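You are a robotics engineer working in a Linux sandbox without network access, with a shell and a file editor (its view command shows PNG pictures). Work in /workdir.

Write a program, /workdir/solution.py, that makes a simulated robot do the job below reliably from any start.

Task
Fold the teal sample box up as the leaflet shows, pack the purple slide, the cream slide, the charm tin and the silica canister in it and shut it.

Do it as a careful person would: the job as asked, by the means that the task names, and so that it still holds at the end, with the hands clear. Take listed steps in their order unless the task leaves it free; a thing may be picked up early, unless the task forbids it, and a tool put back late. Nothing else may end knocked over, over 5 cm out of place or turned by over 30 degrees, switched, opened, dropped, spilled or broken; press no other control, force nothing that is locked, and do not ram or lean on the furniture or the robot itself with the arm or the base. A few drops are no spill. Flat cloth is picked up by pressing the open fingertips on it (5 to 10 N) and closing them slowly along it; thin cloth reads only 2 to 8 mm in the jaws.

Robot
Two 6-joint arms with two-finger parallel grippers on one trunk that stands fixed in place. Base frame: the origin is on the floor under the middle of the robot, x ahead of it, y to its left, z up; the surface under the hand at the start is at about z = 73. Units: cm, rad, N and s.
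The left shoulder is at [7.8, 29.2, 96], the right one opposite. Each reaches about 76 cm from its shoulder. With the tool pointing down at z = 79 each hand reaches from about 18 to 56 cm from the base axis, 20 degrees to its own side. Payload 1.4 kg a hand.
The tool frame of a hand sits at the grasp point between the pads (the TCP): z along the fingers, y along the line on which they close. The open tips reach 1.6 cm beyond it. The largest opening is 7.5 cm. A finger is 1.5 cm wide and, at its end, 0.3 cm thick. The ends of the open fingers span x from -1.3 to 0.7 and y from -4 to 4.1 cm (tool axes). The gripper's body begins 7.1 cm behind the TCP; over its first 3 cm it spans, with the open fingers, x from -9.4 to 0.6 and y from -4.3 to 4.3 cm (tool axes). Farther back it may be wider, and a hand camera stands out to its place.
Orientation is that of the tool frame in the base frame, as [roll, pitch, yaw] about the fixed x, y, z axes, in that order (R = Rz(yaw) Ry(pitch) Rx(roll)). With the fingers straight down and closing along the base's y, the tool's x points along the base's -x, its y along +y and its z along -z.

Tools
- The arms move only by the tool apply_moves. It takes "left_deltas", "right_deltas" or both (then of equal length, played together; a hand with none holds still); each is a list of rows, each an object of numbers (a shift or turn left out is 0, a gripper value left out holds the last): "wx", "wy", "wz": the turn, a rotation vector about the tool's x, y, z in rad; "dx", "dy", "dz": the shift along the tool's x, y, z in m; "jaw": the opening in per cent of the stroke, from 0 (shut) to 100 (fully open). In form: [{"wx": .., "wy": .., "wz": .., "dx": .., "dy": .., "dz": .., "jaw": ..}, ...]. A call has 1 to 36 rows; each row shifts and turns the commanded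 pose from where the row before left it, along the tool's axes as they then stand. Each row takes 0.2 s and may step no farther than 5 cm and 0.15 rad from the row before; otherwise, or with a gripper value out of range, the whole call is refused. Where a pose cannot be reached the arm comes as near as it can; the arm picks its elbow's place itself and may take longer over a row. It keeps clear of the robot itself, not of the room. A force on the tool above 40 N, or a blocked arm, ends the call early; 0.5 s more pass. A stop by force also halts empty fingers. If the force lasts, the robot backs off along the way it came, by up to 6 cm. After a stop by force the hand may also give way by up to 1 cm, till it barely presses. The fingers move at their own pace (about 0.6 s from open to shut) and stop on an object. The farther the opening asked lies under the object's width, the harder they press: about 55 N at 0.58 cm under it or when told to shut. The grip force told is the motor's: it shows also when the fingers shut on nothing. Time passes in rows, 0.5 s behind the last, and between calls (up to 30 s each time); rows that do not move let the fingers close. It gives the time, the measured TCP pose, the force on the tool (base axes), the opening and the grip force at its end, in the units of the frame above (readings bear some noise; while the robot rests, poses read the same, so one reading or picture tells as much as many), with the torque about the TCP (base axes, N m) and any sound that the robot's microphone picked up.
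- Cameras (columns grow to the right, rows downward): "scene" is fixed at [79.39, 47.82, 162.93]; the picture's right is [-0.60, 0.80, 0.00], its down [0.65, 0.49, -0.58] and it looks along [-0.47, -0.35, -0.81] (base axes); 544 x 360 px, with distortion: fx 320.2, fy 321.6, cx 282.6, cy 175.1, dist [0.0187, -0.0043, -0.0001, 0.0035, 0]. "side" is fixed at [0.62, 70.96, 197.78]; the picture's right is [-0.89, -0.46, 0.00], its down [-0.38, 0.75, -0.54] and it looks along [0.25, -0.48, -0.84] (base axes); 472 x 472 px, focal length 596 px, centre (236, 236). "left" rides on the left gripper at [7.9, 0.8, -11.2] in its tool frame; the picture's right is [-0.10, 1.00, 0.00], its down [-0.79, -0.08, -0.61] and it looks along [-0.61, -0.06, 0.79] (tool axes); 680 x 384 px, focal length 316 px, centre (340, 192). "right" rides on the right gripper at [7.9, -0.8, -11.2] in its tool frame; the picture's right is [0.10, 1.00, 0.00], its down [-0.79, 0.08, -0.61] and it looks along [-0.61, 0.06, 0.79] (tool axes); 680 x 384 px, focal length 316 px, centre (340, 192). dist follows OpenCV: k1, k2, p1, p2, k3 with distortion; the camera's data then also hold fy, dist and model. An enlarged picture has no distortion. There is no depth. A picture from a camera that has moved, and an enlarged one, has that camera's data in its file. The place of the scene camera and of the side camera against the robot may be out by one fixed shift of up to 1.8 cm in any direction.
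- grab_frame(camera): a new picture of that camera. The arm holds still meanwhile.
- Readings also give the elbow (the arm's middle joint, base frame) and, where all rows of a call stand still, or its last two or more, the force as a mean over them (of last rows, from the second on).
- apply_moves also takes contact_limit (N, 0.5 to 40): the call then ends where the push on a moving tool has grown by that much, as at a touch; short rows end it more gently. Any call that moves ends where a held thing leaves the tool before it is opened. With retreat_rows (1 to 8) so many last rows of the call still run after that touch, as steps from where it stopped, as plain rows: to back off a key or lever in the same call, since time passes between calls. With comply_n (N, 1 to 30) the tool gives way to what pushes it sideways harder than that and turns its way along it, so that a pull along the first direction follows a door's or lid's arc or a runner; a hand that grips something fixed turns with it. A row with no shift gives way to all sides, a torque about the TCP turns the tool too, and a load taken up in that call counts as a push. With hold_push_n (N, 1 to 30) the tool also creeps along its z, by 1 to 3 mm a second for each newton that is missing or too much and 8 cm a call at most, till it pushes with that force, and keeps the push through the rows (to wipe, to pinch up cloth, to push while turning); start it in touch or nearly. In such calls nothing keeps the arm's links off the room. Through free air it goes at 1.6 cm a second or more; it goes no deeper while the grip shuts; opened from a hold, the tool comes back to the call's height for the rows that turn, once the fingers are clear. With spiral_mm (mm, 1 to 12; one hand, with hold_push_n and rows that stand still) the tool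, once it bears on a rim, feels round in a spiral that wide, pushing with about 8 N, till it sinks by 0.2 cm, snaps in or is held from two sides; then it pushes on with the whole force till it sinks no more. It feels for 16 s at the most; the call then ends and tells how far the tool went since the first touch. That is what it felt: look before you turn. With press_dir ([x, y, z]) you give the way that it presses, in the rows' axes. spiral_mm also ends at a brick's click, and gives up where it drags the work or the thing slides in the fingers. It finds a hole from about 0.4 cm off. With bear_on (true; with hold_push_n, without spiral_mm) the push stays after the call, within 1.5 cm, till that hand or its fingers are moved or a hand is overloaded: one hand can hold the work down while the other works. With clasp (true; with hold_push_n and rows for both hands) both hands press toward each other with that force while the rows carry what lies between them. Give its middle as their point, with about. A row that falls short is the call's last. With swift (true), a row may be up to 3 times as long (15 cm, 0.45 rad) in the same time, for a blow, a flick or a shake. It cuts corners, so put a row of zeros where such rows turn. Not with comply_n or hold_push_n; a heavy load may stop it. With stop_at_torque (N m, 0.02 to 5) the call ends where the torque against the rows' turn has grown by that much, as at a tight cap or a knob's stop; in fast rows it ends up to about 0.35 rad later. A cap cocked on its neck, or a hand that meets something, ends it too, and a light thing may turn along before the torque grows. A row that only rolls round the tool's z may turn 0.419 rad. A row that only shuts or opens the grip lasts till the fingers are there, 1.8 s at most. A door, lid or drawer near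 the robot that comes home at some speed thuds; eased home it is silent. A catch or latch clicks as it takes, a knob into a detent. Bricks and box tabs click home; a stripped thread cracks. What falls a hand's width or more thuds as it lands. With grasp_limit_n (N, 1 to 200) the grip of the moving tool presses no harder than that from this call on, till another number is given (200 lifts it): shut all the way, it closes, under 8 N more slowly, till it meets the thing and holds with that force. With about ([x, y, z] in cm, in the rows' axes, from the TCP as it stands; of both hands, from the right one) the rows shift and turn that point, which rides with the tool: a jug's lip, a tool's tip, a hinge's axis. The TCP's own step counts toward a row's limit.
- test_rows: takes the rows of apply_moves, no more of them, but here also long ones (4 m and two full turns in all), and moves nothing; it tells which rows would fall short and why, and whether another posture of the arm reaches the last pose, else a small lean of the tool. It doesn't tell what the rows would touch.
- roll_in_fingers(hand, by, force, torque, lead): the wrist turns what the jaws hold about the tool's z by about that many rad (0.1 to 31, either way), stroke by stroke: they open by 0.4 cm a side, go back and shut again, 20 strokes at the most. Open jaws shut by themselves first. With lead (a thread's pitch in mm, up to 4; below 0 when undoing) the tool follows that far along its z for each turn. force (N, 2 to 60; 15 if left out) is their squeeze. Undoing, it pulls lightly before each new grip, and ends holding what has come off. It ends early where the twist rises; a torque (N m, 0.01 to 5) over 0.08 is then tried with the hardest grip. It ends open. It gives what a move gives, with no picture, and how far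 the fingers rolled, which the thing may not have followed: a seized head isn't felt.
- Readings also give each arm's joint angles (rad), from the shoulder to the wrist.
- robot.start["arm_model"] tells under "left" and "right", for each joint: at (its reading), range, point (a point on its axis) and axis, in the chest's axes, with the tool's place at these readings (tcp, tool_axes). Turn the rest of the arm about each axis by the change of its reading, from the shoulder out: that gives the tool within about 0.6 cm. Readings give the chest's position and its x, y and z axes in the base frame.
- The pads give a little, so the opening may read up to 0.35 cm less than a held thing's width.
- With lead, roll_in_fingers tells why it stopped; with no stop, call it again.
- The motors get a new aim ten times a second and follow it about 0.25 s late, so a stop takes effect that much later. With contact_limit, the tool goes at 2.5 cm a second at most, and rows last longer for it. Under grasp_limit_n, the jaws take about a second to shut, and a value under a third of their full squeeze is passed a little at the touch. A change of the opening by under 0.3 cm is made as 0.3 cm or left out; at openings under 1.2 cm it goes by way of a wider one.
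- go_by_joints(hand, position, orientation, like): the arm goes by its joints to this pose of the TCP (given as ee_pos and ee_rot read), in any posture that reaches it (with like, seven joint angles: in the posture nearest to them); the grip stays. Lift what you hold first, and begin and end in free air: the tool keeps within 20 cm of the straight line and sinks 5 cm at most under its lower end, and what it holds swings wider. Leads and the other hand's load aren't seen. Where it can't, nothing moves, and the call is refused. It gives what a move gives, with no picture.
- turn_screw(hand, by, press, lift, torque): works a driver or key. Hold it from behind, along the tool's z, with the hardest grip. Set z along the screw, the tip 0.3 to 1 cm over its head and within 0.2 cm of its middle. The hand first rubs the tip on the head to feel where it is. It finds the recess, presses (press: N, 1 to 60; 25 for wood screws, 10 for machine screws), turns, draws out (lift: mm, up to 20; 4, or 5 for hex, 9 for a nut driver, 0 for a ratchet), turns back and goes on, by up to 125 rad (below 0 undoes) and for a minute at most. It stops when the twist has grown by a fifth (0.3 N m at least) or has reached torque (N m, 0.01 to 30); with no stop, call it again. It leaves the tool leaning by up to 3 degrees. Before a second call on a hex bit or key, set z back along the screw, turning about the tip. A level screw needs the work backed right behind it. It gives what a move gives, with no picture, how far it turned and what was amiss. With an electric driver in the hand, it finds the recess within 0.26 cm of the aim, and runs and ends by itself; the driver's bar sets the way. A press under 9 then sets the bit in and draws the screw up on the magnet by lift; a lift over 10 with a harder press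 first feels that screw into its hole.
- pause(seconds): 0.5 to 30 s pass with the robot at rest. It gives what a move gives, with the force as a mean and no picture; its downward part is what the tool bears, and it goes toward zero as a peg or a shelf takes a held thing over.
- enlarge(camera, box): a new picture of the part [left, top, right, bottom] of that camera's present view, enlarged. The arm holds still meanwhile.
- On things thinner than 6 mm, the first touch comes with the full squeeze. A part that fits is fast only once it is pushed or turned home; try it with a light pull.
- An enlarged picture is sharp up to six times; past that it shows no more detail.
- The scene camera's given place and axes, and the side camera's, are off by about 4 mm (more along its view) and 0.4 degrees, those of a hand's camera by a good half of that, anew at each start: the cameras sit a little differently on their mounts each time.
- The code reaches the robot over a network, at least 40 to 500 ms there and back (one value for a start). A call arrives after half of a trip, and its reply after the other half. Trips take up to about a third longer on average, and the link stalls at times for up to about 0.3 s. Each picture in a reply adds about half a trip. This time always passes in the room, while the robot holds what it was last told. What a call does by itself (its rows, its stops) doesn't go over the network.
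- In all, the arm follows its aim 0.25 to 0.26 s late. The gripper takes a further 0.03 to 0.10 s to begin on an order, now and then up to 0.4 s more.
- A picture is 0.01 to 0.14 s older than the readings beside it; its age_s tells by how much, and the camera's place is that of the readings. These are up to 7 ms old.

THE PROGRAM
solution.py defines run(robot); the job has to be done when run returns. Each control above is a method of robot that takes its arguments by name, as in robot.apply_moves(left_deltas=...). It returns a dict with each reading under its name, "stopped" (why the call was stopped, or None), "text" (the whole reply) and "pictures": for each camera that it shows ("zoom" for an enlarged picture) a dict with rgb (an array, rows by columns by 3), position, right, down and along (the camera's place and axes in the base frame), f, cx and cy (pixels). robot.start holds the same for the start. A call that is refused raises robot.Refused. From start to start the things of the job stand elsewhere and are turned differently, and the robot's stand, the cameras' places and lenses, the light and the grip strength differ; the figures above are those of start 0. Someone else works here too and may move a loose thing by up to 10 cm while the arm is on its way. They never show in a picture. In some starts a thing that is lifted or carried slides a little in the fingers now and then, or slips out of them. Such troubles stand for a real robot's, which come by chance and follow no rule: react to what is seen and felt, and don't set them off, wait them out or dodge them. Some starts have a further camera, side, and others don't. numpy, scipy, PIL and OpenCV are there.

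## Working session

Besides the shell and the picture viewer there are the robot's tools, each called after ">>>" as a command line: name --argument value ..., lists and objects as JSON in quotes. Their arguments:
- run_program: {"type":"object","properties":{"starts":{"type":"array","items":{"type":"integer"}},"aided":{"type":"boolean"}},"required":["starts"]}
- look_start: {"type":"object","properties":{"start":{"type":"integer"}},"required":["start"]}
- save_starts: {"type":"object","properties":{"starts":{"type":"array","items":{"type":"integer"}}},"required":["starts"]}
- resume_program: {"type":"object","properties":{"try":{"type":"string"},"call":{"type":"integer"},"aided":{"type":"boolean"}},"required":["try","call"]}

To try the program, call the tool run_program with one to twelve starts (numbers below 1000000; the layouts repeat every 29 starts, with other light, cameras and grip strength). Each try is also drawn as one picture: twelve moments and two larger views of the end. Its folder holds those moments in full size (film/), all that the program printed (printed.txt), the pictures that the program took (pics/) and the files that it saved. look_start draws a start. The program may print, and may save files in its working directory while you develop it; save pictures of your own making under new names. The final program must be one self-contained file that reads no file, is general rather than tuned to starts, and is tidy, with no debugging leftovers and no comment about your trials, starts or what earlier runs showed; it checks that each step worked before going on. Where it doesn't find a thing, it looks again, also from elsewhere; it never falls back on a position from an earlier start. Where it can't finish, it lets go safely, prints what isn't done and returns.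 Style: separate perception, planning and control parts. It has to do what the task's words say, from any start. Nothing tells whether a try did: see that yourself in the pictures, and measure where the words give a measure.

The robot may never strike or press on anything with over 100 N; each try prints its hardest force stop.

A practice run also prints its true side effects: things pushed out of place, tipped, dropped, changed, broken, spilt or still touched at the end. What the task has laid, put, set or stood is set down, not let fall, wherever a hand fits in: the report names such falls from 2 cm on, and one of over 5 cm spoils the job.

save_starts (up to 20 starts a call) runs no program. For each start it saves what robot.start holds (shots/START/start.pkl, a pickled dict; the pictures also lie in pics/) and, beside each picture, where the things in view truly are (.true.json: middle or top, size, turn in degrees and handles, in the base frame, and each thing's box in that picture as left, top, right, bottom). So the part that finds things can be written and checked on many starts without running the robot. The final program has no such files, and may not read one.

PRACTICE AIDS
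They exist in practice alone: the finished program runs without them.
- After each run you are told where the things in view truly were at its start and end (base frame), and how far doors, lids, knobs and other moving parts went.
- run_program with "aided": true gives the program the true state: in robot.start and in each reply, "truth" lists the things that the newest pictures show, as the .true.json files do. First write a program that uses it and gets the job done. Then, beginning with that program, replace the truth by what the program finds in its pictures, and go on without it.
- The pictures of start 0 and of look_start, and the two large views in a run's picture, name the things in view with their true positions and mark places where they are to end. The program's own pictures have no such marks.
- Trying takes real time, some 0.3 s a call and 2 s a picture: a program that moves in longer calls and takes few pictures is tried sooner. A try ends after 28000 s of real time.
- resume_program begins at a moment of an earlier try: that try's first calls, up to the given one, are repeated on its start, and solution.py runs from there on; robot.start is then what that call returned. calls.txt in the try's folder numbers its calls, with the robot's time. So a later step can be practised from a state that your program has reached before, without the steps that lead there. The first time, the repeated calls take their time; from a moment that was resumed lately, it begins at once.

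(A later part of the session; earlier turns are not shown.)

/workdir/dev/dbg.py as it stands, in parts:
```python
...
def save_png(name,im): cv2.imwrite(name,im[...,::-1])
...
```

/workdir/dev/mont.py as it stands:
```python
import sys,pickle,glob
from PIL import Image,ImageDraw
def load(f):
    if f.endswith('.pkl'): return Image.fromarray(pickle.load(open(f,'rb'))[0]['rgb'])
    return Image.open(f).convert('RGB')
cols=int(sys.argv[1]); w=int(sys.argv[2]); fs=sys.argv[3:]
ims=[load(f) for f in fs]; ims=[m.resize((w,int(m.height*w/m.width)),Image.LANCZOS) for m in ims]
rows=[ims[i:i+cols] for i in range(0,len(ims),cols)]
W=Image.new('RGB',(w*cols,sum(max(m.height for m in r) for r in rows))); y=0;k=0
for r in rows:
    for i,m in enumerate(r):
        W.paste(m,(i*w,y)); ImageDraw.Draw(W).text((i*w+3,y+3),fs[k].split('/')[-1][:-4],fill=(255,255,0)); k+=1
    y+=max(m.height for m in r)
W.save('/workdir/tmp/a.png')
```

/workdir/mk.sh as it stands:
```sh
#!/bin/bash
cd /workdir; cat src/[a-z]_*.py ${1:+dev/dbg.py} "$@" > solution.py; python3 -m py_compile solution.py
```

```bash
cd /workdir && cat dev/dbg.py dev/lg.py; cat src/b_perception.py
```

```text
# ---------------------------------------------------------------- development only
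import pickle, sys, time, os, traceback
np.set_printoptions(precision=2, suppress=True, linewidth=200)
TRUE_NAMES={'front':'front wall','top':'wall top','inner':'inner wall','back':'back wall','lid':'lid','flap':'lid flap','side+':'right side','side-':'left side','front ear+':'right front ear','front ear-':'left front ear','back ear+':'right back ear','back ear-':'left back ear','wing+':'right lid wing','wing-':'left lid wing'}
def short(n): return ''.join(w[0] for w in n[:-1].split())+n[-1] if n[-1] in '+-' else n
def f1(v): return '['+' '.join(f'{x:.1f}' for x in v)+']'
def f2(v): return '['+' '.join(f'{x:.2f}' for x in v)+']'
MUTE=set()
class Spy:
    """wraps the robot: counts calls, keeps the truth, logs"""
    def __init__(s,robot,n=0):
        s.r=robot; s.start=robot.start; s.n=n; s.truth={}; s.fresh=set(); s.log=open('log.txt','w'); s.see(robot.start); s.Refused=robot.Refused; s.views=[]; s.mute=MUTE
    def see(s,r):
        if r.get('truth'):
            t={t['name'].replace('teal sample box','').strip() or 'box':t for t in r['truth']}; s.truth.update(t); s.fresh=set(t)
    def __getattr__(s,name):
        def call(**kw):
            r=getattr(s.r,name)(**kw); s.n+=1; s.see(r)
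            if name=='test_rows': s.log.write(f"{s.n} test {[ (k,v[:150]) for k,v in r.items() if 'short' in k]}\n")
            elif name!='grab_frame' and name!='enlarge':
                snd=[l for l in r['text'].split('\n') if 'sound' in l.lower() or 'heard' in l.lower() or 'click' in l.lower()]
                s.log.write(f"{s.n} {name} {[k for k in kw]} {r['stopped']} {snd} {s.line()}\n")
                if snd or r['stopped']: print('   call',s.n,r['stopped'],snd)
                if 'out of reach' in r['text']: print('   call',s.n,[l[:400] for l in r['text'].split('\n') if 'out of reach' in l])
            s.log.flush(); return r
        return call
    def angles(s): return {k:s.truth[v]['now'] for k,v in TRUE_NAMES.items() if v in s.truth}
    def place(s): b=s.truth['box']; return [b['centre'][0],b['centre'][1],b['yaw']]
    def line(s):
        if 'box' not in s.truth: return ''
        b=s.truth['box']
        return f1(s.place())+(f" t{b['tilt']}" if b['tilt'] else '')+' '+' '.join(f"{short(k)}={a:.0f}"+('' if TRUE_NAMES[k] in s.fresh else '?') for k,a in s.angles().items() if abs(a)>0.5 and k not in s.mute)
def cheat(belief,spy):
    belief.forget(belief.slots['place'],(.04,.04,.3),spy.place()); belief.expect(spy.angles(),0.5)
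def drawn(view,box,k=1):
    im=cv2.resize(view.rgb,None,fx=k,fy=k,interpolation=cv2.INTER_CUBIC)
    for c in cv2.findContours(view.hidden,cv2.RETR_LIST,cv2.CHAIN_APPROX_SIMPLE)[0]: cv2.polylines(im,[c*k],True,(90,90,255),1)
    for n,p in PANELS.items():
        X=moved(box.frames[n],lifted(p.outline,CARD/2))
        for a,b in zip(X,np.roll(X,-1,0)):
            if view.local(a)[2]>2 and view.local(b)[2]>2:
                cv2.line(im,*[tuple(int(t) for t in np.round(((view.pixels(q)+.5)*k-.5)*8)) for q in(a,b)],(255,255,0),1,cv2.LINE_AA,3)
    return im
def save_png(name,im): cv2.imwrite(name,im[...,::-1])
def dump_state(spy,belief,arms,name,extra=None):
    st={k:v for k,v in spy.start.items() if k!='pictures'}
    pickle.dump(dict(n=spy.n,start=st,mean=belief.mean,cov=belief.cov,last=belief.last_joints,cmd=arms.commands,told=arms.told_openings,grips=arms.grips,reading={k:v for k,v in arms.reading.items() if k!='pictures'},truth=spy.truth,extra=extra),open(f'ck_{name}.pkl','wb'))
    print(f'CK {name} call {spy.n}')
def load_state(robot,path):
    d=pickle.load(open(path,'rb')); spy=Spy(robot,d['n']); spy.start=d['start']; spy.truth=d['truth']|spy.truth
    belief=Belief(d['start']); belief.mean,belief.cov,belief.last_joints=d['mean'],d['cov'],d['last']
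    arms=Arms(spy,belief); arms.take(d['reading']); arms.commands,arms.told_openings,arms.grips=d['cmd'],d['told'],d['grips']
    return spy,belief,arms,d['extra']
def desc(s,box=None):
    T=s.aims[min(2,len(s.aims)-1)].pose
    if box: T=inverse(box.place)@T
    return f"{s.hand} m={s.merit:.2f} p={f1(T[:3,3])} z={f2(T[:3,2])} x={f2(T[:3,0])}"
class DevJob(Job):
    """takes the box from the truth"""
    def setup(s,robot,ck=None):
        s.obstacles=np.zeros((0,3))
        if ck: s.spy,s.belief,s.arms,s.extra=load_state(robot,ck)
        else:
            s.spy=Spy(robot); Job.__init__(s,s.spy)
        return s
    def look(s,camera,tag=''):
        v=s.arms.view(camera); cheat(s.belief,s.spy); sh=s.belief.update(v)
        s.spy.log.write(f'   look {camera} {sh:.2f}\n')
        if sh<0.6: print('   look',s.spy.n,camera,round(sh,2))
        save_png(f'v{s.spy.n:03d}_{camera}{tag}.png',drawn(v,s.box))
        pickle.dump((v.camera,v.told,v.focal,v.centre,v.rgb,v.joints,v.openings,s.spy.truth,s.spy.fresh,s.belief.mean),open(f'v{s.spy.n:03d}_{camera}.vw','wb'))
        return sh
    def sync(s,tag=''):
        s.arms.view('scene'); cheat(s.belief,s.spy); print(tag,s.spy.n,s.spy.line())
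    def ck(s,name): dump_state(s.spy,s.belief,s.arms,name)
    def say(s,tag,h):
        M=inverse(s.box.place)@s.arms.tool(h); w=s.arms.openings[h]; r=s.arms.reading
        print(tag,*[f1(moved(M,(-.45,sg*w/2,1.6))) for sg in(1,-1)],'w',w,'F',np.round(s.box.place[:3,:3].T@r.get(h+'_mean force',r[h+'_ft_force']),0),s.spy.line())
    def calibrate(s):
        for h,sg in zip(HANDS,(1,-1)):
            s.park(other(h))
            for p,z,x in(((34,14*sg,94),(0,0,-1),(-1,0,0)),((42,8*sg,86),(0,-.3*sg,-1),(0,sg,0)),((32,2*sg,85),(.3,-.3*sg,-1),(-1,-.6*sg,0)),((46,14*sg,86),(.2,0,-1),(.4,sg,0))):
                s.arms.travel(h,Aim(pose(p,tool_axes(z,np.array(x,float))),7.5)); s.look(h)
            print(h,np.degrees(s.belief[h,'offset']),s.belief[h,'mount'])
def devjob(robot,ck=None): return DevJob.__new__(DevJob).setup(robot,ck)
_take=Arms.take
def _logged_take(s,r):
    _take(s,r)
    if hasattr(s,'commands') and isinstance(s.robot,Spy):
        s.robot.log.write('      '+' | '.join(f"{h[0]} gap {gap(s.commands[h],s.poses[h])[0]:.1f} {np.degrees(gap(s.commands[h],s.poses[h])[1]):.0f}d F{f1(r.get(h+'_mean force',r[h+'_ft_force']))} w{s.openings[h]}" for h in HANDS)+'\n')
Arms.take=_logged_take
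def stepwise(j,hand,aims,tag=''):
    for i,a in enumerate(aims):
        try: j.arms.follow(hand,[a])
        except Stopped as e: print('STOP',i,e); j.say(f'{tag}{i}',hand); return False
        j.say(f'{tag}{i} g{gap(j.arms.commands[hand],j.arms.poses[hand])[0]:.1f}',hand)
    return True
_trail=Arms.trailing
def _logged_trail(s,hand,aim):
    r=_trail(s,hand,aim); s.robot.log.write(f'      feel push {np.linalg.norm(aim.push):.1f} lag {r[0]:.2f} give {r[1]:.2f}\n'); return r
Arms.trailing=_logged_trail
def steps(j,st,aims,names):
    orig=j.arms.pass_through; k=[0]
    def pt(d):
        (hand,batch),=d.items()
        for a in batch:
            orig({hand:[a]}); t=j.spy.angles(); M=inverse(j.box.place)@j.arms.tool(hand); w=j.arms.openings[hand]
            print(k[0],*[round(a.box.angles[n]) for n in names[:3]],'|',*[round(t[n]) for n in names],f1((moved(M,a.at)-moved(inverse(j.box.place)@a.pose,a.at))),f'w{w:.1f} G{j.arms.reading[hand+"_grasp_force"]:.0f} P{np.linalg.norm(a.push):.1f} g{gap(j.arms.commands[hand],j.arms.poses[hand])[0]:.1f}'); k[0]+=1
    j.arms.pass_through=pt
    try: j.arms.follow(st.hand,aims)
    finally: del j.arms.pass_through
def closeup(j,h,target,direction,dist,name,half=2.5):
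    """puts the hand camera at dist from target looking along direction, saves an enlarged picture"""
    v=j.arms.view(h); cam=inverse(j.arms.poses[h])@v.told; d=unit(direction); best=None
    d0,dist0=d,dist
    for a,dv,dist in itertools.product(range(0,360,15),[np.zeros(3),*BALL*.25],(dist0,dist0+5)):
        d=unit(d0+dv); Rc=tool_axes(d,toward(a)); T=pose(target-d*dist,Rc)@inverse(cam); q,m=j.belief.arms[h].solve(T)
        if m<0.05: continue
        m=min(m,.2)-np.linalg.norm(dv)-dist/50; st=Stroke(h,[Aim(T,7.5,j.box)]); c=clearance(st,j.obstacles); z=hand_points(st.aims[0])[:,2].min()-TABLE
        if c>1.5 and z>1.5 and (best is None or m>best[0]): best=(m,T,dist)
    if best is None: print('no closeup',name); return
    j.arms.travel(h,Aim(best[1],7.5)); v=j.arms.view(h); j.belief.locate(v); u=v.pixels(target); r=v.focal*half/best[2]
    z=j.spy.enlarge(camera=h,box=[int(u[0]-1.6*r),int(u[1]-r),int(u[0]+1.6*r),int(u[1]+r)]); save_png(name+'.png',z['pictures']['zoom']['rgb'])
def offjob(ck):
    d=pickle.load(open(ck,'rb')); j=Job.__new__(Job); j.belief=b=Belief(d['start']); b.mean,b.cov,b.last_joints=d['mean'],d['cov'],d['last']; j.obstacles=np.zeros((0,3))
    class A: allows=lambda s,p: True
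    j.arms=A(); j.park=lambda h: None; j.path=lambda *a: None; return j
import sys,re
# compact view of a run's log: lg.py RUN FIRST LAST
import glob
d=sorted(glob.glob(f'/workdir/runs/{int(sys.argv[1]):03d}_*'))[0] if sys.argv[1].isdigit() else sys.argv[1]
a,b=int(sys.argv[2]),int(sys.argv[3]); n=0; out=[]
for l in open(d+'/log.txt'):
    m=re.match(r'(\d+) (\w+)',l)
    if m:
        n=int(m.group(1)); l=re.sub(r"apply_moves \['(l|r)\w+'(.*?)\] None \[\]",r'\1',l.strip())
        if a<=n<=b: out.append(l)
    elif a<=n<=b and out:
        if 'gap' in l:
            h=out[-1].split()[1][0]; p=[x.strip() for x in l.split('|') if x.strip()[0]==h]; out[-1]+=' '+(p[0][2:] if p else '')
        else: out[-1]+=' '+l.strip()
print('\n'.join(o[:230] for o in out))


# ======================================================================================================
# Perception: pictures
# ======================================================================================================

def sampled(image, pixels):
    u, v = np.moveaxis(pixels.astype(np.float32), -1, 0)
    return cv2.remap(image, u, v, cv2.INTER_LINEAR, borderMode=cv2.BORDER_REPLICATE)


class View:
    """A picture freed of distortion, its camera (axes: right, down, along) and the arms' readings."""

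    def __init__(self, camera, picture, joints, openings):
        self.camera, self.joints, self.openings = camera, dict(joints), dict(openings)
        self.rgb, self.focal = picture["rgb"], picture["f"]
        self.centre = np.array([picture["cx"], picture["cy"]]) - 0.5
        if "dist" in picture:
            lens, ideal = (np.array([[self.focal, 0, self.centre[0]], [0, fy, self.centre[1]], [0, 0, 1]])
                           for fy in (picture["fy"], self.focal))
            self.rgb = cv2.undistort(self.rgb, lens, np.array(picture["dist"], float), None, ideal)
        axes = Rotation.from_matrix(np.stack([picture[key] for key in ("right", "down", "along")], 1))
        self.told = self.pose = pose(picture["position"], axes.as_matrix())
        self.size = np.array(self.rgb.shape[1::-1])
        red, green, blue = np.moveaxis(cv2.GaussianBlur(self.rgb.astype(np.float32), (0, 0), 0.7), -1, 0)
        self.teal = np.minimum(green, 1.15 * blue) - red
        self.hidden = self.blank_mask()

    def blank_mask(self):
        return np.zeros(self.rgb.shape[:2], np.uint8)

    def local(self, points):
        return moved(inverse(self.pose), points)

    def pixels(self, points):
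        local = self.local(points)
        return local[..., :2] / np.maximum(local[..., 2:], 0.5) * self.focal + self.centre

    def shows(self, points, border=4):
        pixels = self.pixels(points)
        return (self.local(points)[..., 2] > 3) & ((pixels > border) & (pixels < self.size - 1 - border)).all(-1)

    def on_level(self, pixels, z):
        """Where the rays through these pixels meet a level plane."""
        slopes = (np.asarray(pixels, float) - self.centre) / self.focal
        rays = slopes @ self.pose[:3, :2].T + self.pose[:3, 2]
        return self.pose[:3, 3] + rays * (z - self.pose[2, 3]) / rays[..., 2:]

    def paint(self, mask, corners, value=1):
        """Fills a polygon in space, as far as it lies before the camera."""
        local, kept = self.local(corners), []
        for a, b in zip(local, np.roll(local, -1, 0)):
            if a[2] >= 1:
                kept.append(a)
            if (a[2] >= 1) != (b[2] >= 1):
                kept.append(a + (b - a) * (1 - a[2]) / (b[2] - a[2]))
        if len(kept) > 2:
            kept = np.array(kept)
            pixels = kept[:, :2] / kept[:, 2:] * self.focal + self.centre
            cv2.fillPoly(mask, [np.round(pixels * 8).astype(np.int32)], value, cv2.LINE_8, 3)

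    def hide(self, points):
        """Marks the hull of these points as hiding what lies behind."""
        points = points[self.local(points)[:, 2] > 0.7]
        if len(points) > 2:
            cv2.fillConvexPoly(self.hidden, cv2.convexHull(self.pixels(points).astype(np.int32)), 1)


def finger_corners(opening, side):
    return np.array([(x, side * (opening / 2 + y), z) for x, y, z in (
        (0.4, -0.1, 1.7), (-1.3, -0.1, 1.7), (0.4, 0.4, 1.7), (-1.3, 0.4, 1.7), (0.6, -0.1, -7),
        (0.6, 2.7, -6), (0.6, 2.7, -8), (-9, 2.7, -7), (-9, -0.1, -7))])


PALM_CORNERS = np.array(list(itertools.product((0.8, -9.4), (-5.5, 5.5), (-6.6, -10))), float)
BALL = unit([p for p in itertools.product((-1, 0, 1), repeat=3) if any(p)])


def hide_arms(view, belief):
    view.hidden[:] = 0
    for hand, arm in belief.arms.items():
        tool, joints, _ = arm.chain(belief.actual(hand, view.joints[hand]))
        for side in (1, -1):
            view.hide(moved(tool, finger_corners(view.openings[hand], side)))
        view.hide(moved(tool, PALM_CORNERS))
        if hand != view.camera:
            links = [*joints[1:5], moved(tool, (-4.4, 0, -10)), moved(tool, (8.5, 0, -12.5))]
            for a, b, radius in zip(links, links[1:], (6, 6, 5.5, 5.5, 4)):
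                view.hide(np.vstack([a + radius * BALL, b + radius * BALL]))
    view.hidden = cv2.dilate(view.hidden, np.ones((7, 7), np.uint8))


# ======================================================================================================
# Perception: the edges of the box
# ======================================================================================================

def rim_samples():
    rims = [edge_samples(panel.outline, 0.5) for panel in PANELS.values()]
    owners = np.concatenate([np.full(len(points), i) for i, (points, _) in enumerate(rims)])
    return *map(np.vstack, zip(*rims)), owners


RIM_POINTS, RIM_DIRECTIONS, RIM_OWNERS = rim_samples()
MOVED_BY = np.array([[crease in creases_under(name) for crease in CREASES] for name in PANELS])


@dataclass
class Edges:
    """Points of the box's outline in a picture, with their panels and their outward normals (pixels)."""
    points: np.ndarray
    owners: np.ndarray
    normals: np.ndarray


def outline(view, box):
    mask = view.blank_mask()
    points, along, outward = np.zeros((3, len(RIM_POINTS), 3))
    for i, (name, panel) in enumerate(PANELS.items()):
        frame, own = box.frames[name], RIM_OWNERS == i
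        face = CARD if moved(inverse(frame), view.pose[:3, 3])[2] > CARD / 2 else 0
        view.paint(mask, moved(frame, lifted(panel.outline, face)))
        points[own] = moved(frame, lifted(RIM_POINTS[own], face))
        along[own] = RIM_DIRECTIONS[own] @ frame[:3, :2].T
        outward[own] = np.cross(along[own], frame[:3, 2])
    pixels = view.pixels(points)
    normals = unit((view.pixels(points + 0.05 * along) - pixels)[:, ::-1] * (1, -1) + 1e-9)
    normals *= np.sign(((view.pixels(points + 0.05 * outward) - pixels) * normals).sum(1))[:, None]
    across = sampled(mask, pixels[:, None] + normals[:, None] * np.array([-2.5, 2, 3.5, 5])[:, None])
    kept = view.shows(points) & (across[:, 0] > 0) & ~across[:, 1:].any(1)
    kept &= sampled(view.hidden, pixels[None])[0] == 0
    return Edges(points[kept], RIM_OWNERS[kept], normals[kept])


def edge_offsets(view, edges, reach):
    """How far out (pixels) the step from teal to something else lies at each point, and if there is one."""
    steps = np.arange(-reach - 3, reach + 3.01, 0.5)
    pixels = view.pixels(edges.points)[:, None] + edges.normals[:, None] * steps[:, None]
    teal, hidden = sampled(view.teal, pixels), sampled(view.hidden, pixels) > 0
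    inner, outer, steps = teal[:, :-8], teal[:, 8:], steps[4:-4]
    drop = np.where((inner > 12) & (outer < 0.5 * inner) & ~hidden[:, 8:], teal[:, 2:-6] - teal[:, 6:-2], 0)
    best = np.argmax(drop * (1 - 0.5 * abs(steps) / reach), 1).clip(1, len(steps) - 2)
    a, b, c = (drop[np.arange(len(best)), best + k] for k in (-1, 0, 1))
    return steps[best] + 0.5 * np.clip(0.5 * (a - c) / np.minimum(a - 2 * b + c, -1e-6), -1, 1), b > 8


# ======================================================================================================
# Perception: one Kalman filter for the errors of arms and cameras and for the state of the box
# ======================================================================================================

PLAY = np.radians([0.12, 0.15, 0.15, 0.3, 0.3, 0.3])
PLAY_RANGE = 0.8


class Belief:
    """Holds each joint's fixed offset and its changing play, the cameras' mounts, and the box."""

    def __init__(self, start):
        self.arms = {hand: Kinematics(start, hand) for hand in HANDS}
        spreads = {"place": (50, 50, 90), "creases": [0.3] * len(CREASES)}
        for hand in HANDS:
            spreads[hand, "offset"] = np.radians([1.2, 1.5, 1.7, 2.2, 2, 2])
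            spreads[hand, "play"] = PLAY
            spreads[hand, "mount"] = [0.2] * 3 + [0.005] * 3
        for camera in ("scene", "side"):
            spreads[camera, "mount"] = [1.0] * 3 + [0.008] * 3
        ends = np.cumsum([len(spread) for spread in spreads.values()])
        self.slots = {key: slice(end - len(spreads[key]), end) for key, end in zip(spreads, ends)}
        self.mean = np.zeros(ends[-1])
        self.cov = np.diag(np.concatenate(list(spreads.values())) ** 2)
        self.last_joints = {hand: np.zeros(6) for hand in HANDS}

    def __getitem__(self, key):
        return self.mean[self.slots[key]]

    @property
    def box(self):
        return Box(flat_pose(*self["place"]), dict(zip(CREASES, self["creases"])))

    def nearness(self, hand, joints):
        """How much of the play that was seen last still holds at these joints."""
        distance = np.linalg.norm(joints - self.last_joints[hand], axis=-1, keepdims=True)
        return np.exp(-(distance / PLAY_RANGE) ** 2)

    def joint_errors(self, hand, joints):
        return self[hand, "offset"] + self[hand, "play"] * self.nearness(hand, joints) + self.arms[hand].sag(joints)

    def actual(self, hand, joints):
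        return joints + self.joint_errors(hand, joints)

    def forget(self, index, spread, value=None):
        """Sets entries anew, with no tie to what was known."""
        index = np.atleast_1d(np.arange(len(self.mean))[index])
        self.cov[index] = self.cov[:, index] = 0
        self.cov[index, index] = np.square(spread)
        if value is not None:
            self.mean[index] = value

    def expect(self, angles, spread):
        for name, angle in angles.items():
            self.forget(self.slots["creases"].start + CREASES.index(name), spread, angle)

    def loosen(self, key, spread):
        slot = self.slots[key]
        self.cov[slot, slot] += np.diag(np.square(spread))

    def carry_play(self, hand, joints):
        slot, kept = self.slots[hand, "play"], self.nearness(hand, joints)[0]
        self.mean[slot] *= kept
        self.cov[slot] *= kept
        self.cov[:, slot] *= kept
        self.loosen((hand, "play"), PLAY * math.sqrt(1.05 - kept ** 2))
        self.last_joints[hand] = joints

    def locate(self, view):
        """Sets the view's camera pose; returns how it shifts and turns with each entry of the state."""
        name, slopes = view.camera, np.zeros((6, len(self.mean)))
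        mount = self[name, "mount"]
        view.pose = view.told @ pose(mount[:3], turned(mount[3:]))
        if name in HANDS:
            arm, joints = self.arms[name], self.actual(name, view.joints[name])
            view.pose = arm.tool(joints) @ inverse(arm.tool(view.joints[name])) @ view.pose
            for part in ("offset", "play"):
                slopes[:, self.slots[name, part]] = arm.jacobian(joints, view.pose[:3, 3])
        slopes[:, self.slots[name, "mount"]] = np.kron(np.eye(2), view.pose[:3, :3])
        return slopes

    def edge_slopes(self, view, box, edges, camera_slopes):
        """How each edge point moves along its normal with each entry of the state."""
        local, points = view.local(edges.points), edges.points
        depthwise = -(edges.normals * local[:, :2]).sum(1) / local[:, 2]
        gradient = (np.c_[edges.normals, depthwise] * view.focal / local[:, 2:]) @ view.pose[:3, :3].T
        slopes = -np.c_[gradient, np.cross(points - view.pose[:3, 3], gradient)] @ camera_slopes

        def turning(point, axis):
            return np.radians(np.cross(points - point, gradient) @ axis)

        slopes[:, self.slots["place"]] = np.c_[gradient[:, :2], turning(box.place[:3, 3], EZ)]
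        folds = np.stack([turning(*box.crease(name)) for name in CREASES], 1)
        slopes[:, self.slots["creases"]] = folds * MOVED_BY[edges.owners]
        return slopes

    def fit(self, views, guess, reaches):
        """Iterated update from a first guess; returns mean, covariance and the share of edges that fit."""
        prior, root = self.mean, np.linalg.cholesky(self.cov + 1e-12 * np.eye(len(self.mean)))
        whitened = np.linalg.solve(root, guess - prior)
        information, share = np.eye(len(prior)), 0.0
        for reach in reaches:
            self.mean = prior + root @ whitened
            box, slopes, offsets, total = self.box, [], [], 0
            for view in views:
                camera_slopes = self.locate(view)
                edges = outline(view, box)
                if len(edges.points):
                    offset, found = edge_offsets(view, edges, reach)
                    slopes.append(self.edge_slopes(view, box, edges, camera_slopes)[found] @ root)
                    offsets.append(offset[found])
                    total += len(offset)
            if not total:
                break
            slopes, offsets, step = np.vstack(slopes), np.concatenate(offsets), 0 * whitened
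            for scale in max(0.5, reach / 5) * np.array([2, 2, 1, 1, 1, 1]):
                weights = 1 / (12 * (scale ** 2 + (offsets - slopes @ step) ** 2))
                information = slopes.T @ (slopes * weights[:, None]) + np.eye(len(prior))
                step = np.linalg.solve(information, slopes.T @ (weights * offsets) - whitened)
            whitened = whitened + step
            share = (abs(offsets - slopes @ step) < 1.2).sum() / total
        self.mean = prior
        return prior + root @ whitened, root @ np.linalg.solve(information, root.T), share

    def update(self, view):
        if view.camera in HANDS:
            self.carry_play(view.camera, view.joints[view.camera])
        self.locate(view)
        hide_arms(view, self)
        mean, cov, share = self.fit([view], self.mean, (30, 20, 12, 8, 5, 3, 3))
        if share > 0.6:
            self.mean, self.cov = mean, cov
        self.locate(view)
        return share
```

View /workdir/runs/069_start4/film.png

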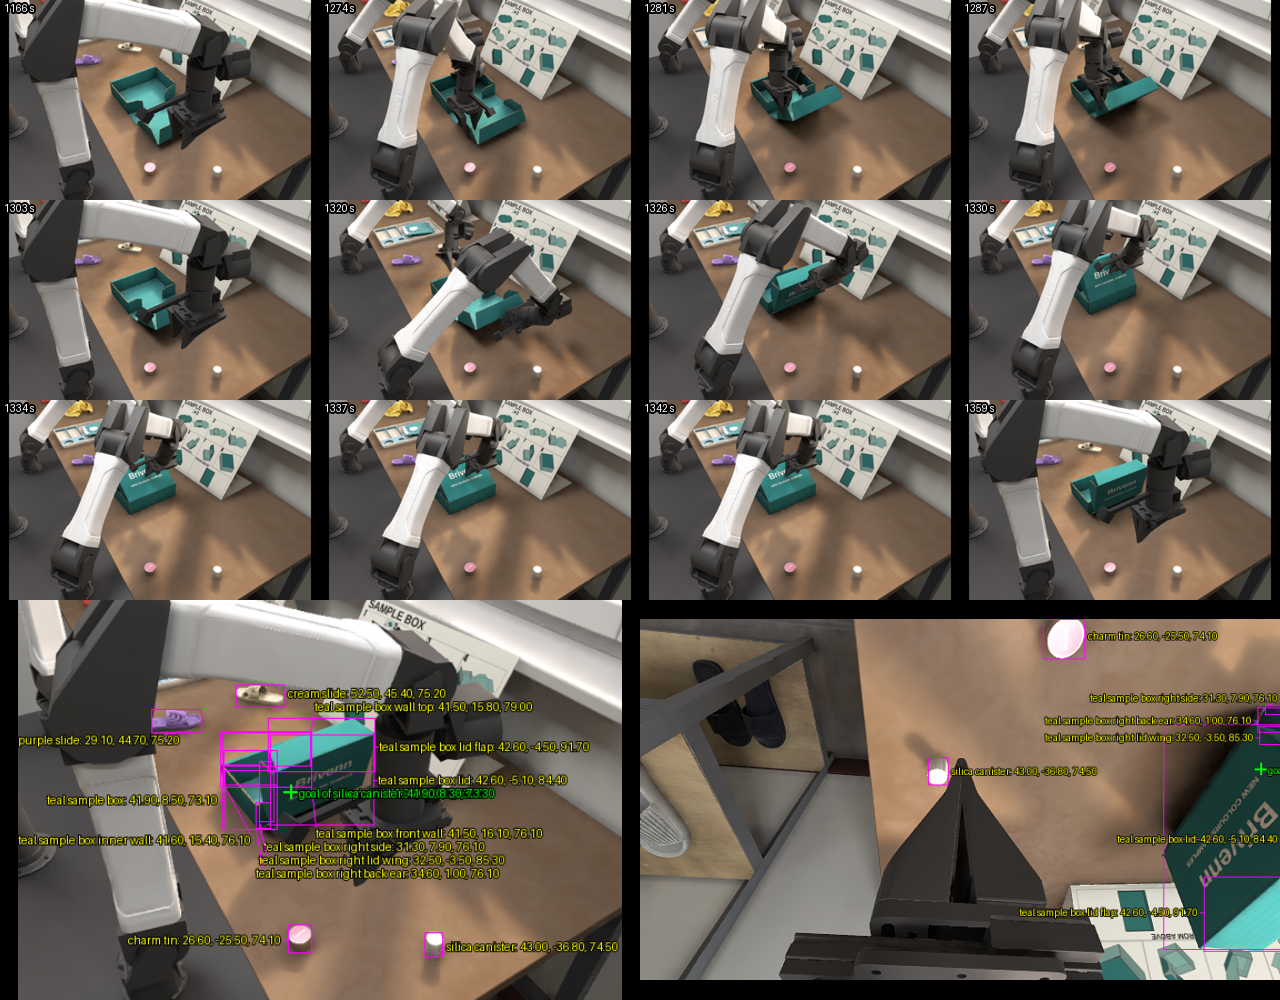

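```bash
cd /workdir && python dev/lg.py 69 536 590 | cut -c1-170; python dev/mont.py 2 1400 runs/069_start4/film/07_1330s.png runs/069_start4/film/09_1337s.png
```

```text
536 l [41.9 8.4 -177.0] back=16 lid=10 flap=95 be+=95 be-=93 w+=95? w-=94? gap 5.1 8d F[-1.9 0.4 15.0] w4.94
537 r [41.9 8.4 -177.0] back=16? lid=10 flap=95 be+=95? be-=93 w+=95 w-=94 gap 0.3 1d F[0.0 0.5 0.5] w0.0 look right 0.80
539 r [41.9 8.4 -177.0] back=16? lid=10 flap=95 be+=95? be-=93 w+=95 w-=94 gap 0.3 1d F[0.0 -1.0 0.7] w0.0
541 r [41.9 8.4 -177.0] back=16? lid=10 flap=95 be+=95? be-=93 w+=95 w-=94 gap 0.4 1d F[0.2 -0.1 1.5] w0.0
543 r [41.9 8.4 -177.0] back=16 lid=10 flap=95 be+=95? be-=93? w+=95 w-=94 gap 0.3 0d F[4.6 -1.4 -2.2] w0.0
545 r [41.9 8.4 -177.0] back=21 lid=11 flap=95 be+=95? be-=93? w+=95 w-=94 gap 0.3 1d F[3.1 -0.1 -1.3] w0.0
547 r [41.9 8.4 -177.0] back=28 lid=14 flap=95 be+=95? be-=93? w+=95 w-=94 gap 0.3 1d F[2.9 -0.8 -1.9] w0.0
549 r [41.9 8.4 -177.0] back=36 lid=18 flap=95 be+=95? be-=93? w+=95 w-=94 gap 0.5 0d F[0.7 -1.5 0.0] w0.0
551 r [41.9 8.4 -177.0] back=47 lid=21 flap=95 be+=95? be-=93? w+=95 w-=94 gap 0.7 1d F[-1.3 -1.3 -1.4] w0.0
553 r [41.9 8.4 -177.0] back=59 lid=24 flap=95 be+=95? be-=93? w+=95 w-=94 gap 0.5 1d F[-4.0 -2.4 -1.0] w0.0
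555 r [41.9 8.4 -177.0] back=74 lid=24 flap=95 be+=95? be-=93? w+=95 w-=94 gap 0.5 1d F[-2.0 -2.1 -0.1] w0.0
557 r [41.9 8.4 -177.0] back=86 lid=24 flap=95 be+=95? be-=93 w+=95 w-=94 gap 0.5 1d F[-2.5 -2.8 -0.2] w0.0
559 r [41.9 8.4 -177.0] back=90 lid=30 flap=95 be+=95? be-=93 w+=95 w-=94 gap 0.9 1d F[-7.3 -5.3 1.1] w0.0
561 r [41.9 8.4 -177.0] back=90 lid=45 flap=95 be+=95 be-=93 w+=95 w-=94 gap 1.7 3d F[-2.4 -2.3 2.7] w0.0
563 r [41.9 8.4 -177.0] back=90 lid=52 flap=95 be+=95 be-=93 w+=95 w-=94 gap 1.6 3d F[6.5 2.0 3.6] w0.0
565 r [41.9 8.4 -177.0] back=90 lid=52 flap=95 be+=95 be-=93 w+=95 w-=94 gap 1.9 2d F[-4.1 -4.4 4.1] w0.0
567 r [41.9 8.4 -177.0] back=90 lid=52 flap=95 be+=95 be-=93 w+=95 w-=94 gap 2.5 3d F[1.1 -2.8 5.9] w0.0
569 r [41.9 8.4 -177.0] back=90 lid=52 flap=95 be+=95 be-=93 w+=95 w-=94 gap 2.9 3d F[-3.0 -4.2 7.6] w0.0
571 r [41.9 8.4 -177.0] back=90 lid=52 flap=95 be+=95 be-=93 w+=95 w-=94 gap 3.4 3d F[-3.2 -5.0 8.5] w0.0
573 r [41.9 8.4 -177.0] back=90 lid=52 flap=95 be+=95 be-=93 w+=95 w-=94 gap 3.9 4d F[-0.2 -6.1 10.4] w0.0
575 r [41.9 8.4 -177.0] back=90 lid=52 flap=95 be+=95 be-=93 w+=95 w-=94 gap 4.4 4d F[-4.8 -7.8 11.4] w0.0
577 r [41.9 8.4 -177.0] back=90 lid=53 flap=95 be+=95 be-=93 w+=95 w-=94 gap 4.9 5d F[-4.7 -7.1 12.0] w0.0
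579 r [41.9 8.5 -177.0] back=90 lid=53 flap=94 be+=95 be-=93 w+=95 w-=94 gap 8.8 11d F[-2.3 -6.2 20.9] w0.0
581 r [41.9 8.5 -177.0] back=90 lid=53 flap=94 be+=95 be-=93 w+=95 w-=94 gap 3.5 3d F[3.9 -1.7 9.8] w0.0
583 r [41.9 8.5 -177.0] back=90 lid=43 flap=95 be+=95? be-=93 w+=95 w-=94 gap 0.6 1d F[2.1 -0.6 -0.9] w0.0
585 r [41.9 8.5 -177.0] back=47 lid=28 flap=95? be+=95 be-=93 w+=95? w-=94 gap 0.4 0d F[1.6 -0.1 0.3] w0.0
586 l [41.9 8.5 -177.0] back=47 lid=28 flap=94 be+=95 be-=93 w+=95? w-=94? gap 0.4 1d F[0.0 0.4 -1.0] w4.99
587 l [41.9 8.5 -177.0] back=47? lid=28 flap=94 be+=95 be-=93? w+=95 w-=94 gap 0.2 0d F[2.1 0.4 1.0] w4.99
```

View /workdir/tmp/a.png

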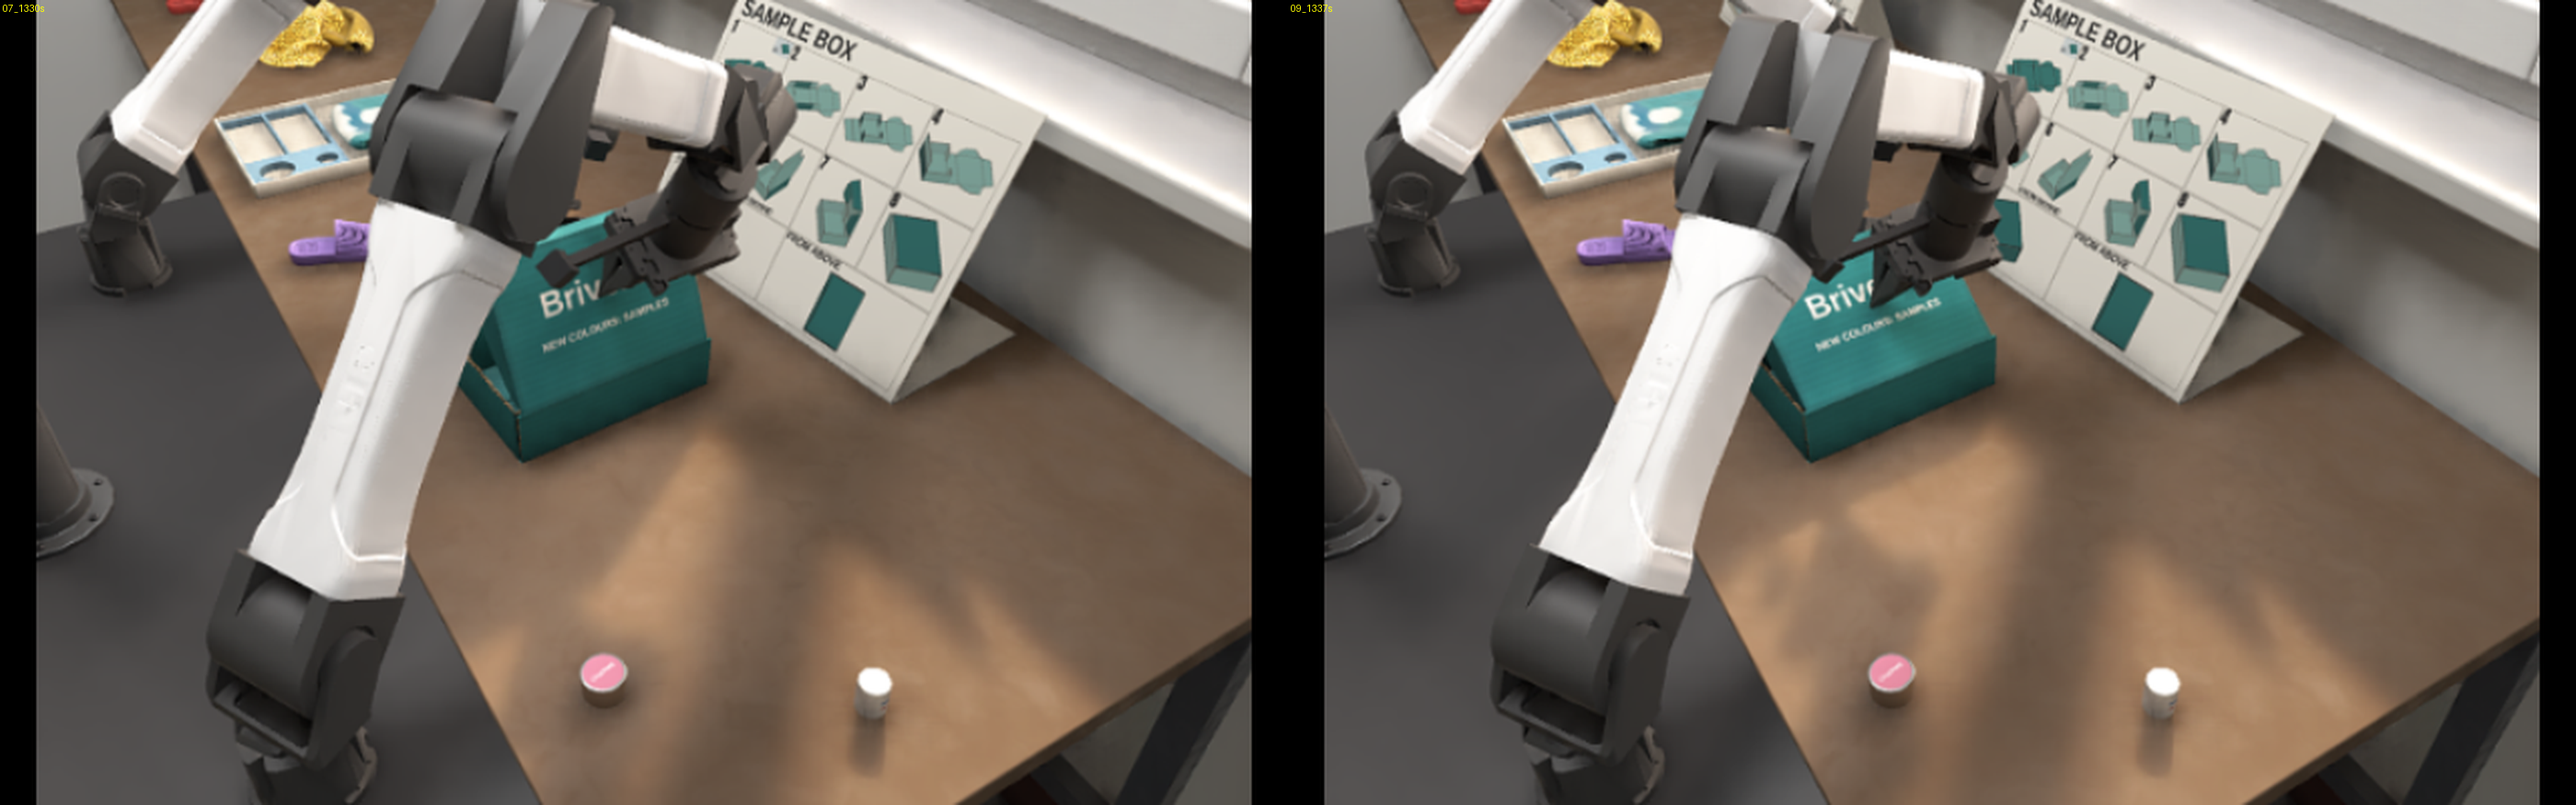

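```bash
cd /workdir && grep -A1 -E "^(555|559|563|567|571|575|579|583) " runs/069_start4/log.txt | grep gap | cut -c1-140; cat runs/069_start4/printed.txt | cut -c1-200 | head; cat tmp/t3.py
```

```text
      l gap 5.1 8d F[-2.5 0.5 14.9] w4.94 | r gap 0.5 1d F[-2.0 -2.1 -0.1] w0.0
      l gap 5.1 8d F[-0.9 0.2 14.6] w4.94 | r gap 0.9 1d F[-7.3 -5.3 1.1] w0.0
      l gap 5.1 8d F[-2.4 1.7 14.3] w4.94 | r gap 1.6 3d F[6.5 2.0 3.6] w0.0
      l gap 5.1 8d F[-2.0 0.6 13.4] w4.94 | r gap 2.5 3d F[1.1 -2.8 5.9] w0.0
      l gap 5.0 8d F[1.1 0.2 15.7] w4.91 | r gap 3.4 3d F[-3.2 -5.0 8.5] w0.0
      l gap 5.0 8d F[0.5 1.4 14.2] w4.9 | r gap 4.4 4d F[-4.8 -7.8 11.4] w0.0
      l gap 5.0 9d F[-0.8 1.5 14.0] w4.85 | r gap 8.8 11d F[-2.3 -6.2 20.9] w0.0
      l gap 5.0 9d F[-0.9 0.2 13.7] w4.94 | r gap 0.6 1d F[2.1 -0.6 -0.9] w0.0
right m=-0.06 p=[9.4 21.2 4.0] z=[0.14 0.01 -0.99] x=[-0.00 1.00 0.01] | left m=-0.25 p=[-4.0 -3.5 1.8] z=[0.03 0.50 -0.87] x=[-0.05 -0.86 -0.50]
0 2 0 | 2 8 84 94 95 ;; 1 2 0 | 2 8 85 94 95 ;; 2 2 0 | 2 8 98 94 95 ;; 3 13 8 | 13 8 98 94 95 ;; 4 24 12 | 22 14 97 94 95 ;; 5 34 12 | 31 16 97 94 95 ;; 6 44 12 | 42 12 98 94 95 ;; 7 55 12 | 52 10 98
 532 [41.9 8.4 -177.0] back=16? lid=10 flap=95 be+=95 be-=93? w+=95 w-=94
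CK hoisted call 532
right m=0.00 p=[0.0 25.8 5.9] z=[0.00 -0.77 -0.63] x=[1.00 0.00 0.00] | left m=0.00 p=[-0.8 -7.2 8.0] z=[0.34 0.47 -0.81] x=[-0.18 0.88 0.43]
0 16 10 | 16 10 95 94 95 ;; 1 16 10 | 16 10 95 94 95 ;; 2 16 10 | 16 10 95 94 95 ;; 3 23 10 | 21 11 95 94 95 ;; 4 32 10 | 28 14 95 94 95 ;; 5 43 10 | 36 18 95 94 95 ;; 6 56 10 | 47 21 95 94 95 ;; 7 69
 588 [41.9 8.5 -177.0] back=47? lid=28 flap=94 be+=95 be-=93? w+=95 w-=94
CK shut call 588
exec(open('/workdir/solution.py').read())
j=offjob('/workdir/runs/068_start4/ck_ears.pkl')
def t(n,g,h):
    try: st,ho=j.choose_held(g,h); print(n,desc(st,j.box),'|',desc(ho,j.box))
    except Unfinished as e: print(n,e)
t('hoist',hoisting_strokes(j.box),FL)
j.belief.expect({'back':20,'lid':8},1)
t('shut',shutting_strokes(j.box),rim_holding_strokes)
```

```bash
cd /workdir && ls runs/069_start4/pics | tail -30; python - <<'E'
import cv2,glob
f=sorted(glob.glob('/workdir/runs/069_start4/pics/*scene.png'))
print(len(f))
ims=[cv2.resize(cv2.imread(x)[60:260,170:430],None,fx=3,fy=3,interpolation=cv2.INTER_CUBIC) for x in (f[-16],f[-5])]
cv2.imwrite('tmp/a.png',cv2.hconcat(ims))
E
```

```text
631_scene.json
631_scene.png
633_scene.json
633_scene.png
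635_scene.json
635_scene.png
637_scene.json
637_scene.png
639_scene.json
639_scene.png
641_scene.json
641_scene.png
643_scene.json
643_scene.png
645_scene.json
645_scene.png
647_scene.json
647_scene.png
649_scene.json
649_scene.png
651_scene.json
651_scene.png
653_scene.json
653_scene.png
655_scene.json
655_scene.png
657_scene.json
657_scene.png
661_scene.json
661_scene.png
38
```

View /workdir/tmp/a.png

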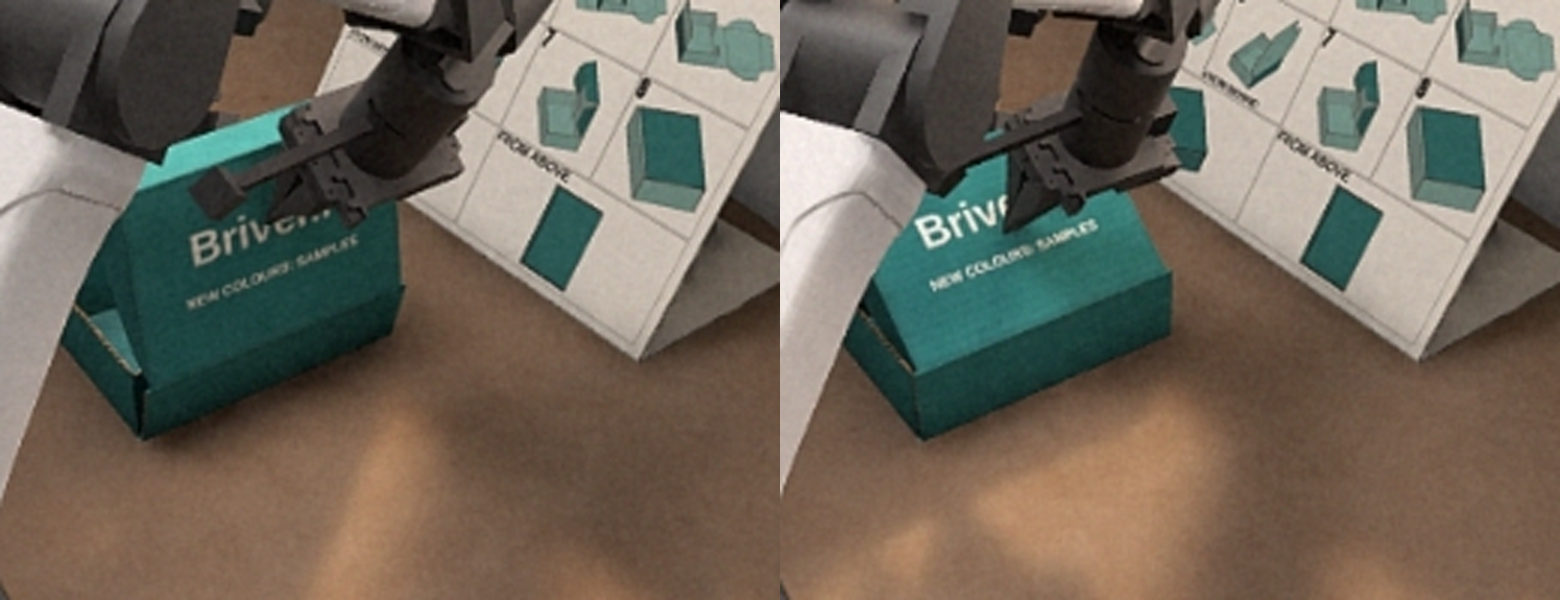

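```bash
cd /workdir && cat > dev/y2.py <<'E'
def run(robot):
    for c in ('left','right','side'):
        r=robot.grab_frame(camera=c); save_png(c+'.png',r['pictures'][c]['rgb'])
    print([ (t['name'][16:],t.get('now')) for t in r['truth']])
E
./mk.sh dev/y2.py
```

```text
(no output)
```

>>> resume_program --try "069_start4" --call 578 --aided true

```text
start 4: the program ran to its end; ended at 1340 s after 3 calls; force stops 0; side effects: sample box roll is still touched; sample box lid is still touched; sample box flap is still touched; picture: runs/070_start4/film.png
truly, at the start (base frame, cm): teal sample box middle [41.2, 5.8, 73.1], turned -179.0 degrees; purple slide middle [29.1, 44.7, 75.2], turned -108.0 degrees; teal sample box inside top [41.2, 5.6, 73.3], turned -179.0 degrees; cream slide middle [52.5, 45.4, 75.2], turned 34.0 degrees; charm tin middle [26.9, -25.5, 74.1], turned 13.0 degrees; silica canister middle [43.0, -36.8, 74.5], turned 57.0 degrees; teal sample box inner wall middle [41.0, 22.9, 73.1], turned to -0.0 degrees (shut 90.0, open 0.0); teal sample box right front ear middle [27.5, 15.8, 73.1], turned to -0.0 degrees (shut 90.0, open 0.0); teal sample box wall top middle [41.0, 19.7, 73.1], turned to -0.0 degrees (shut 90.0, open 0.0); teal sample box front wall middle [41.1, 16.4, 73.1], turned to -0.0 degrees (shut 90.0, open 0.0); teal sample box right side middle [27.6, 5.6, 73.1], turned to 0.0 degrees (shut 90.0, open 0.0); teal sample box right back ear middle [27.8, -4.7, 73.1], turned to 0.0 degrees (shut 90.0, open 0.0); teal sample box right lid wing middle [29.1, -15.5, 73.1], turned to 0.0 degrees (shut 90.0, open 0.0); teal sample box left front ear middle [54.7, 16.2, 73.1], turned to -0.0 degrees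 (shut 90.0, open 0.0); teal sample box back wall middle [41.4, -4.8, 73.1], turned to -0.0 degrees (shut 90.0, open 0.0); teal sample box lid middle [41.5, -14.9, 73.1], turned to -0.0 degrees (shut 90.0, open 0.0)
truly, at the end (base frame, cm): teal sample box middle [41.9, 8.4, 73.1], turned -177.0 degrees; purple slide middle [29.1, 44.7, 75.2], turned -108.0 degrees; cream slide middle [52.5, 45.4, 75.2], turned 34.0 degrees; charm tin middle [26.6, -25.5, 74.1], turned 14.0 degrees; silica canister middle [43.0, -36.8, 74.5], turned 57.0 degrees; teal sample box lid middle [42.0, 6.6, 83.3], turned to 52.7 degrees (shut 90.0, open 0.0); teal sample box wall top middle [41.5, 15.8, 79.1], turned to 89.5 degrees (shut 90.0, open 0.0); teal sample box lid flap middle [41.6, 13.6, 85.5], turned to 94.8 degrees (shut 90.0, open 0.0); teal sample box front wall middle [41.5, 16.1, 76.1], turned to 89.5 degrees (shut 90.0, open 0.0); teal sample box back wall middle [42.3, 0.8, 76.1], turned to 90.5 degrees (shut 90.0, open 0.0); teal sample box left lid wing middle [52.0, 8.7, 81.8], turned to 93.5 degrees (shut 90.0, open 0.0); teal sample box right lid wing middle [31.9, 7.7, 81.8], turned to 94.8 degrees (shut 90.0, open 0.0); teal sample box left side middle [52.5, 9.0, 76.1], turned to 91.2 degrees (shut 90.0, open 0.0); teal sample box right side middle [31.3, 7.9, 76.1], turned to 90.4 degrees (shut 90.0, open 0.0); leaflet middle [73.8, 10.9, 86.3], turned -83.0 degrees
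truly, parts that move: teal sample box inner wall turns from 90 (shut) to 0 (open) degrees: -0 at the start, -0 to 94.3 on the way, 89.9 at the end; teal sample box right front ear turns from 90 (shut) to 0 (open) degrees: -0 at the start, -0 to -0 on the way, -0 at the end; teal sample box wall top turns from 90 (shut) to 0 (open) degrees: -0 at the start, -0 to 89.5 on the way, 89.5 at the end; teal sample box front wall turns from 90 (shut) to 0 (open) degrees: -0 at the start, -0 to 90.4 on the way, 89.5 at the end; teal sample box right side turns from 90 (shut) to 0 (open) degrees: 0 at the start, 0 to 90.5 on the way, 90.4 at the end; teal sample box right back ear turns from 90 (shut) to 0 (open) degrees: 0 at the start, 0 to 95.4 on the way, 95.3 at the end; teal sample box right lid wing turns from 90 (shut) to 0 (open) degrees: 0 at the start, 0 to 98.4 on the way, 94.8 at the end; teal sample box left front ear turns from 90 (shut) to 0 (open) degrees: -0 at the start, -0 to -0 on the way, -0 at the end
[('', None), ('', None), ('', None), ('', None), ('', None), ('lid', 52.7), ('wall top', 89.5), ('lid flap', 94.8), ('front wall', 89.5), ('back wall', 90.5), ('left lid wing', 93.5), ('right lid wing', 94.8), ('left side', 91.2), ('right side', 90.4), ('', None)]
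```

```bash
cd /workdir && python dev/mont.py 3 700 runs/070_start4/left.png runs/070_start4/right.png runs/070_start4/side.png
```

```text
(no output)
```

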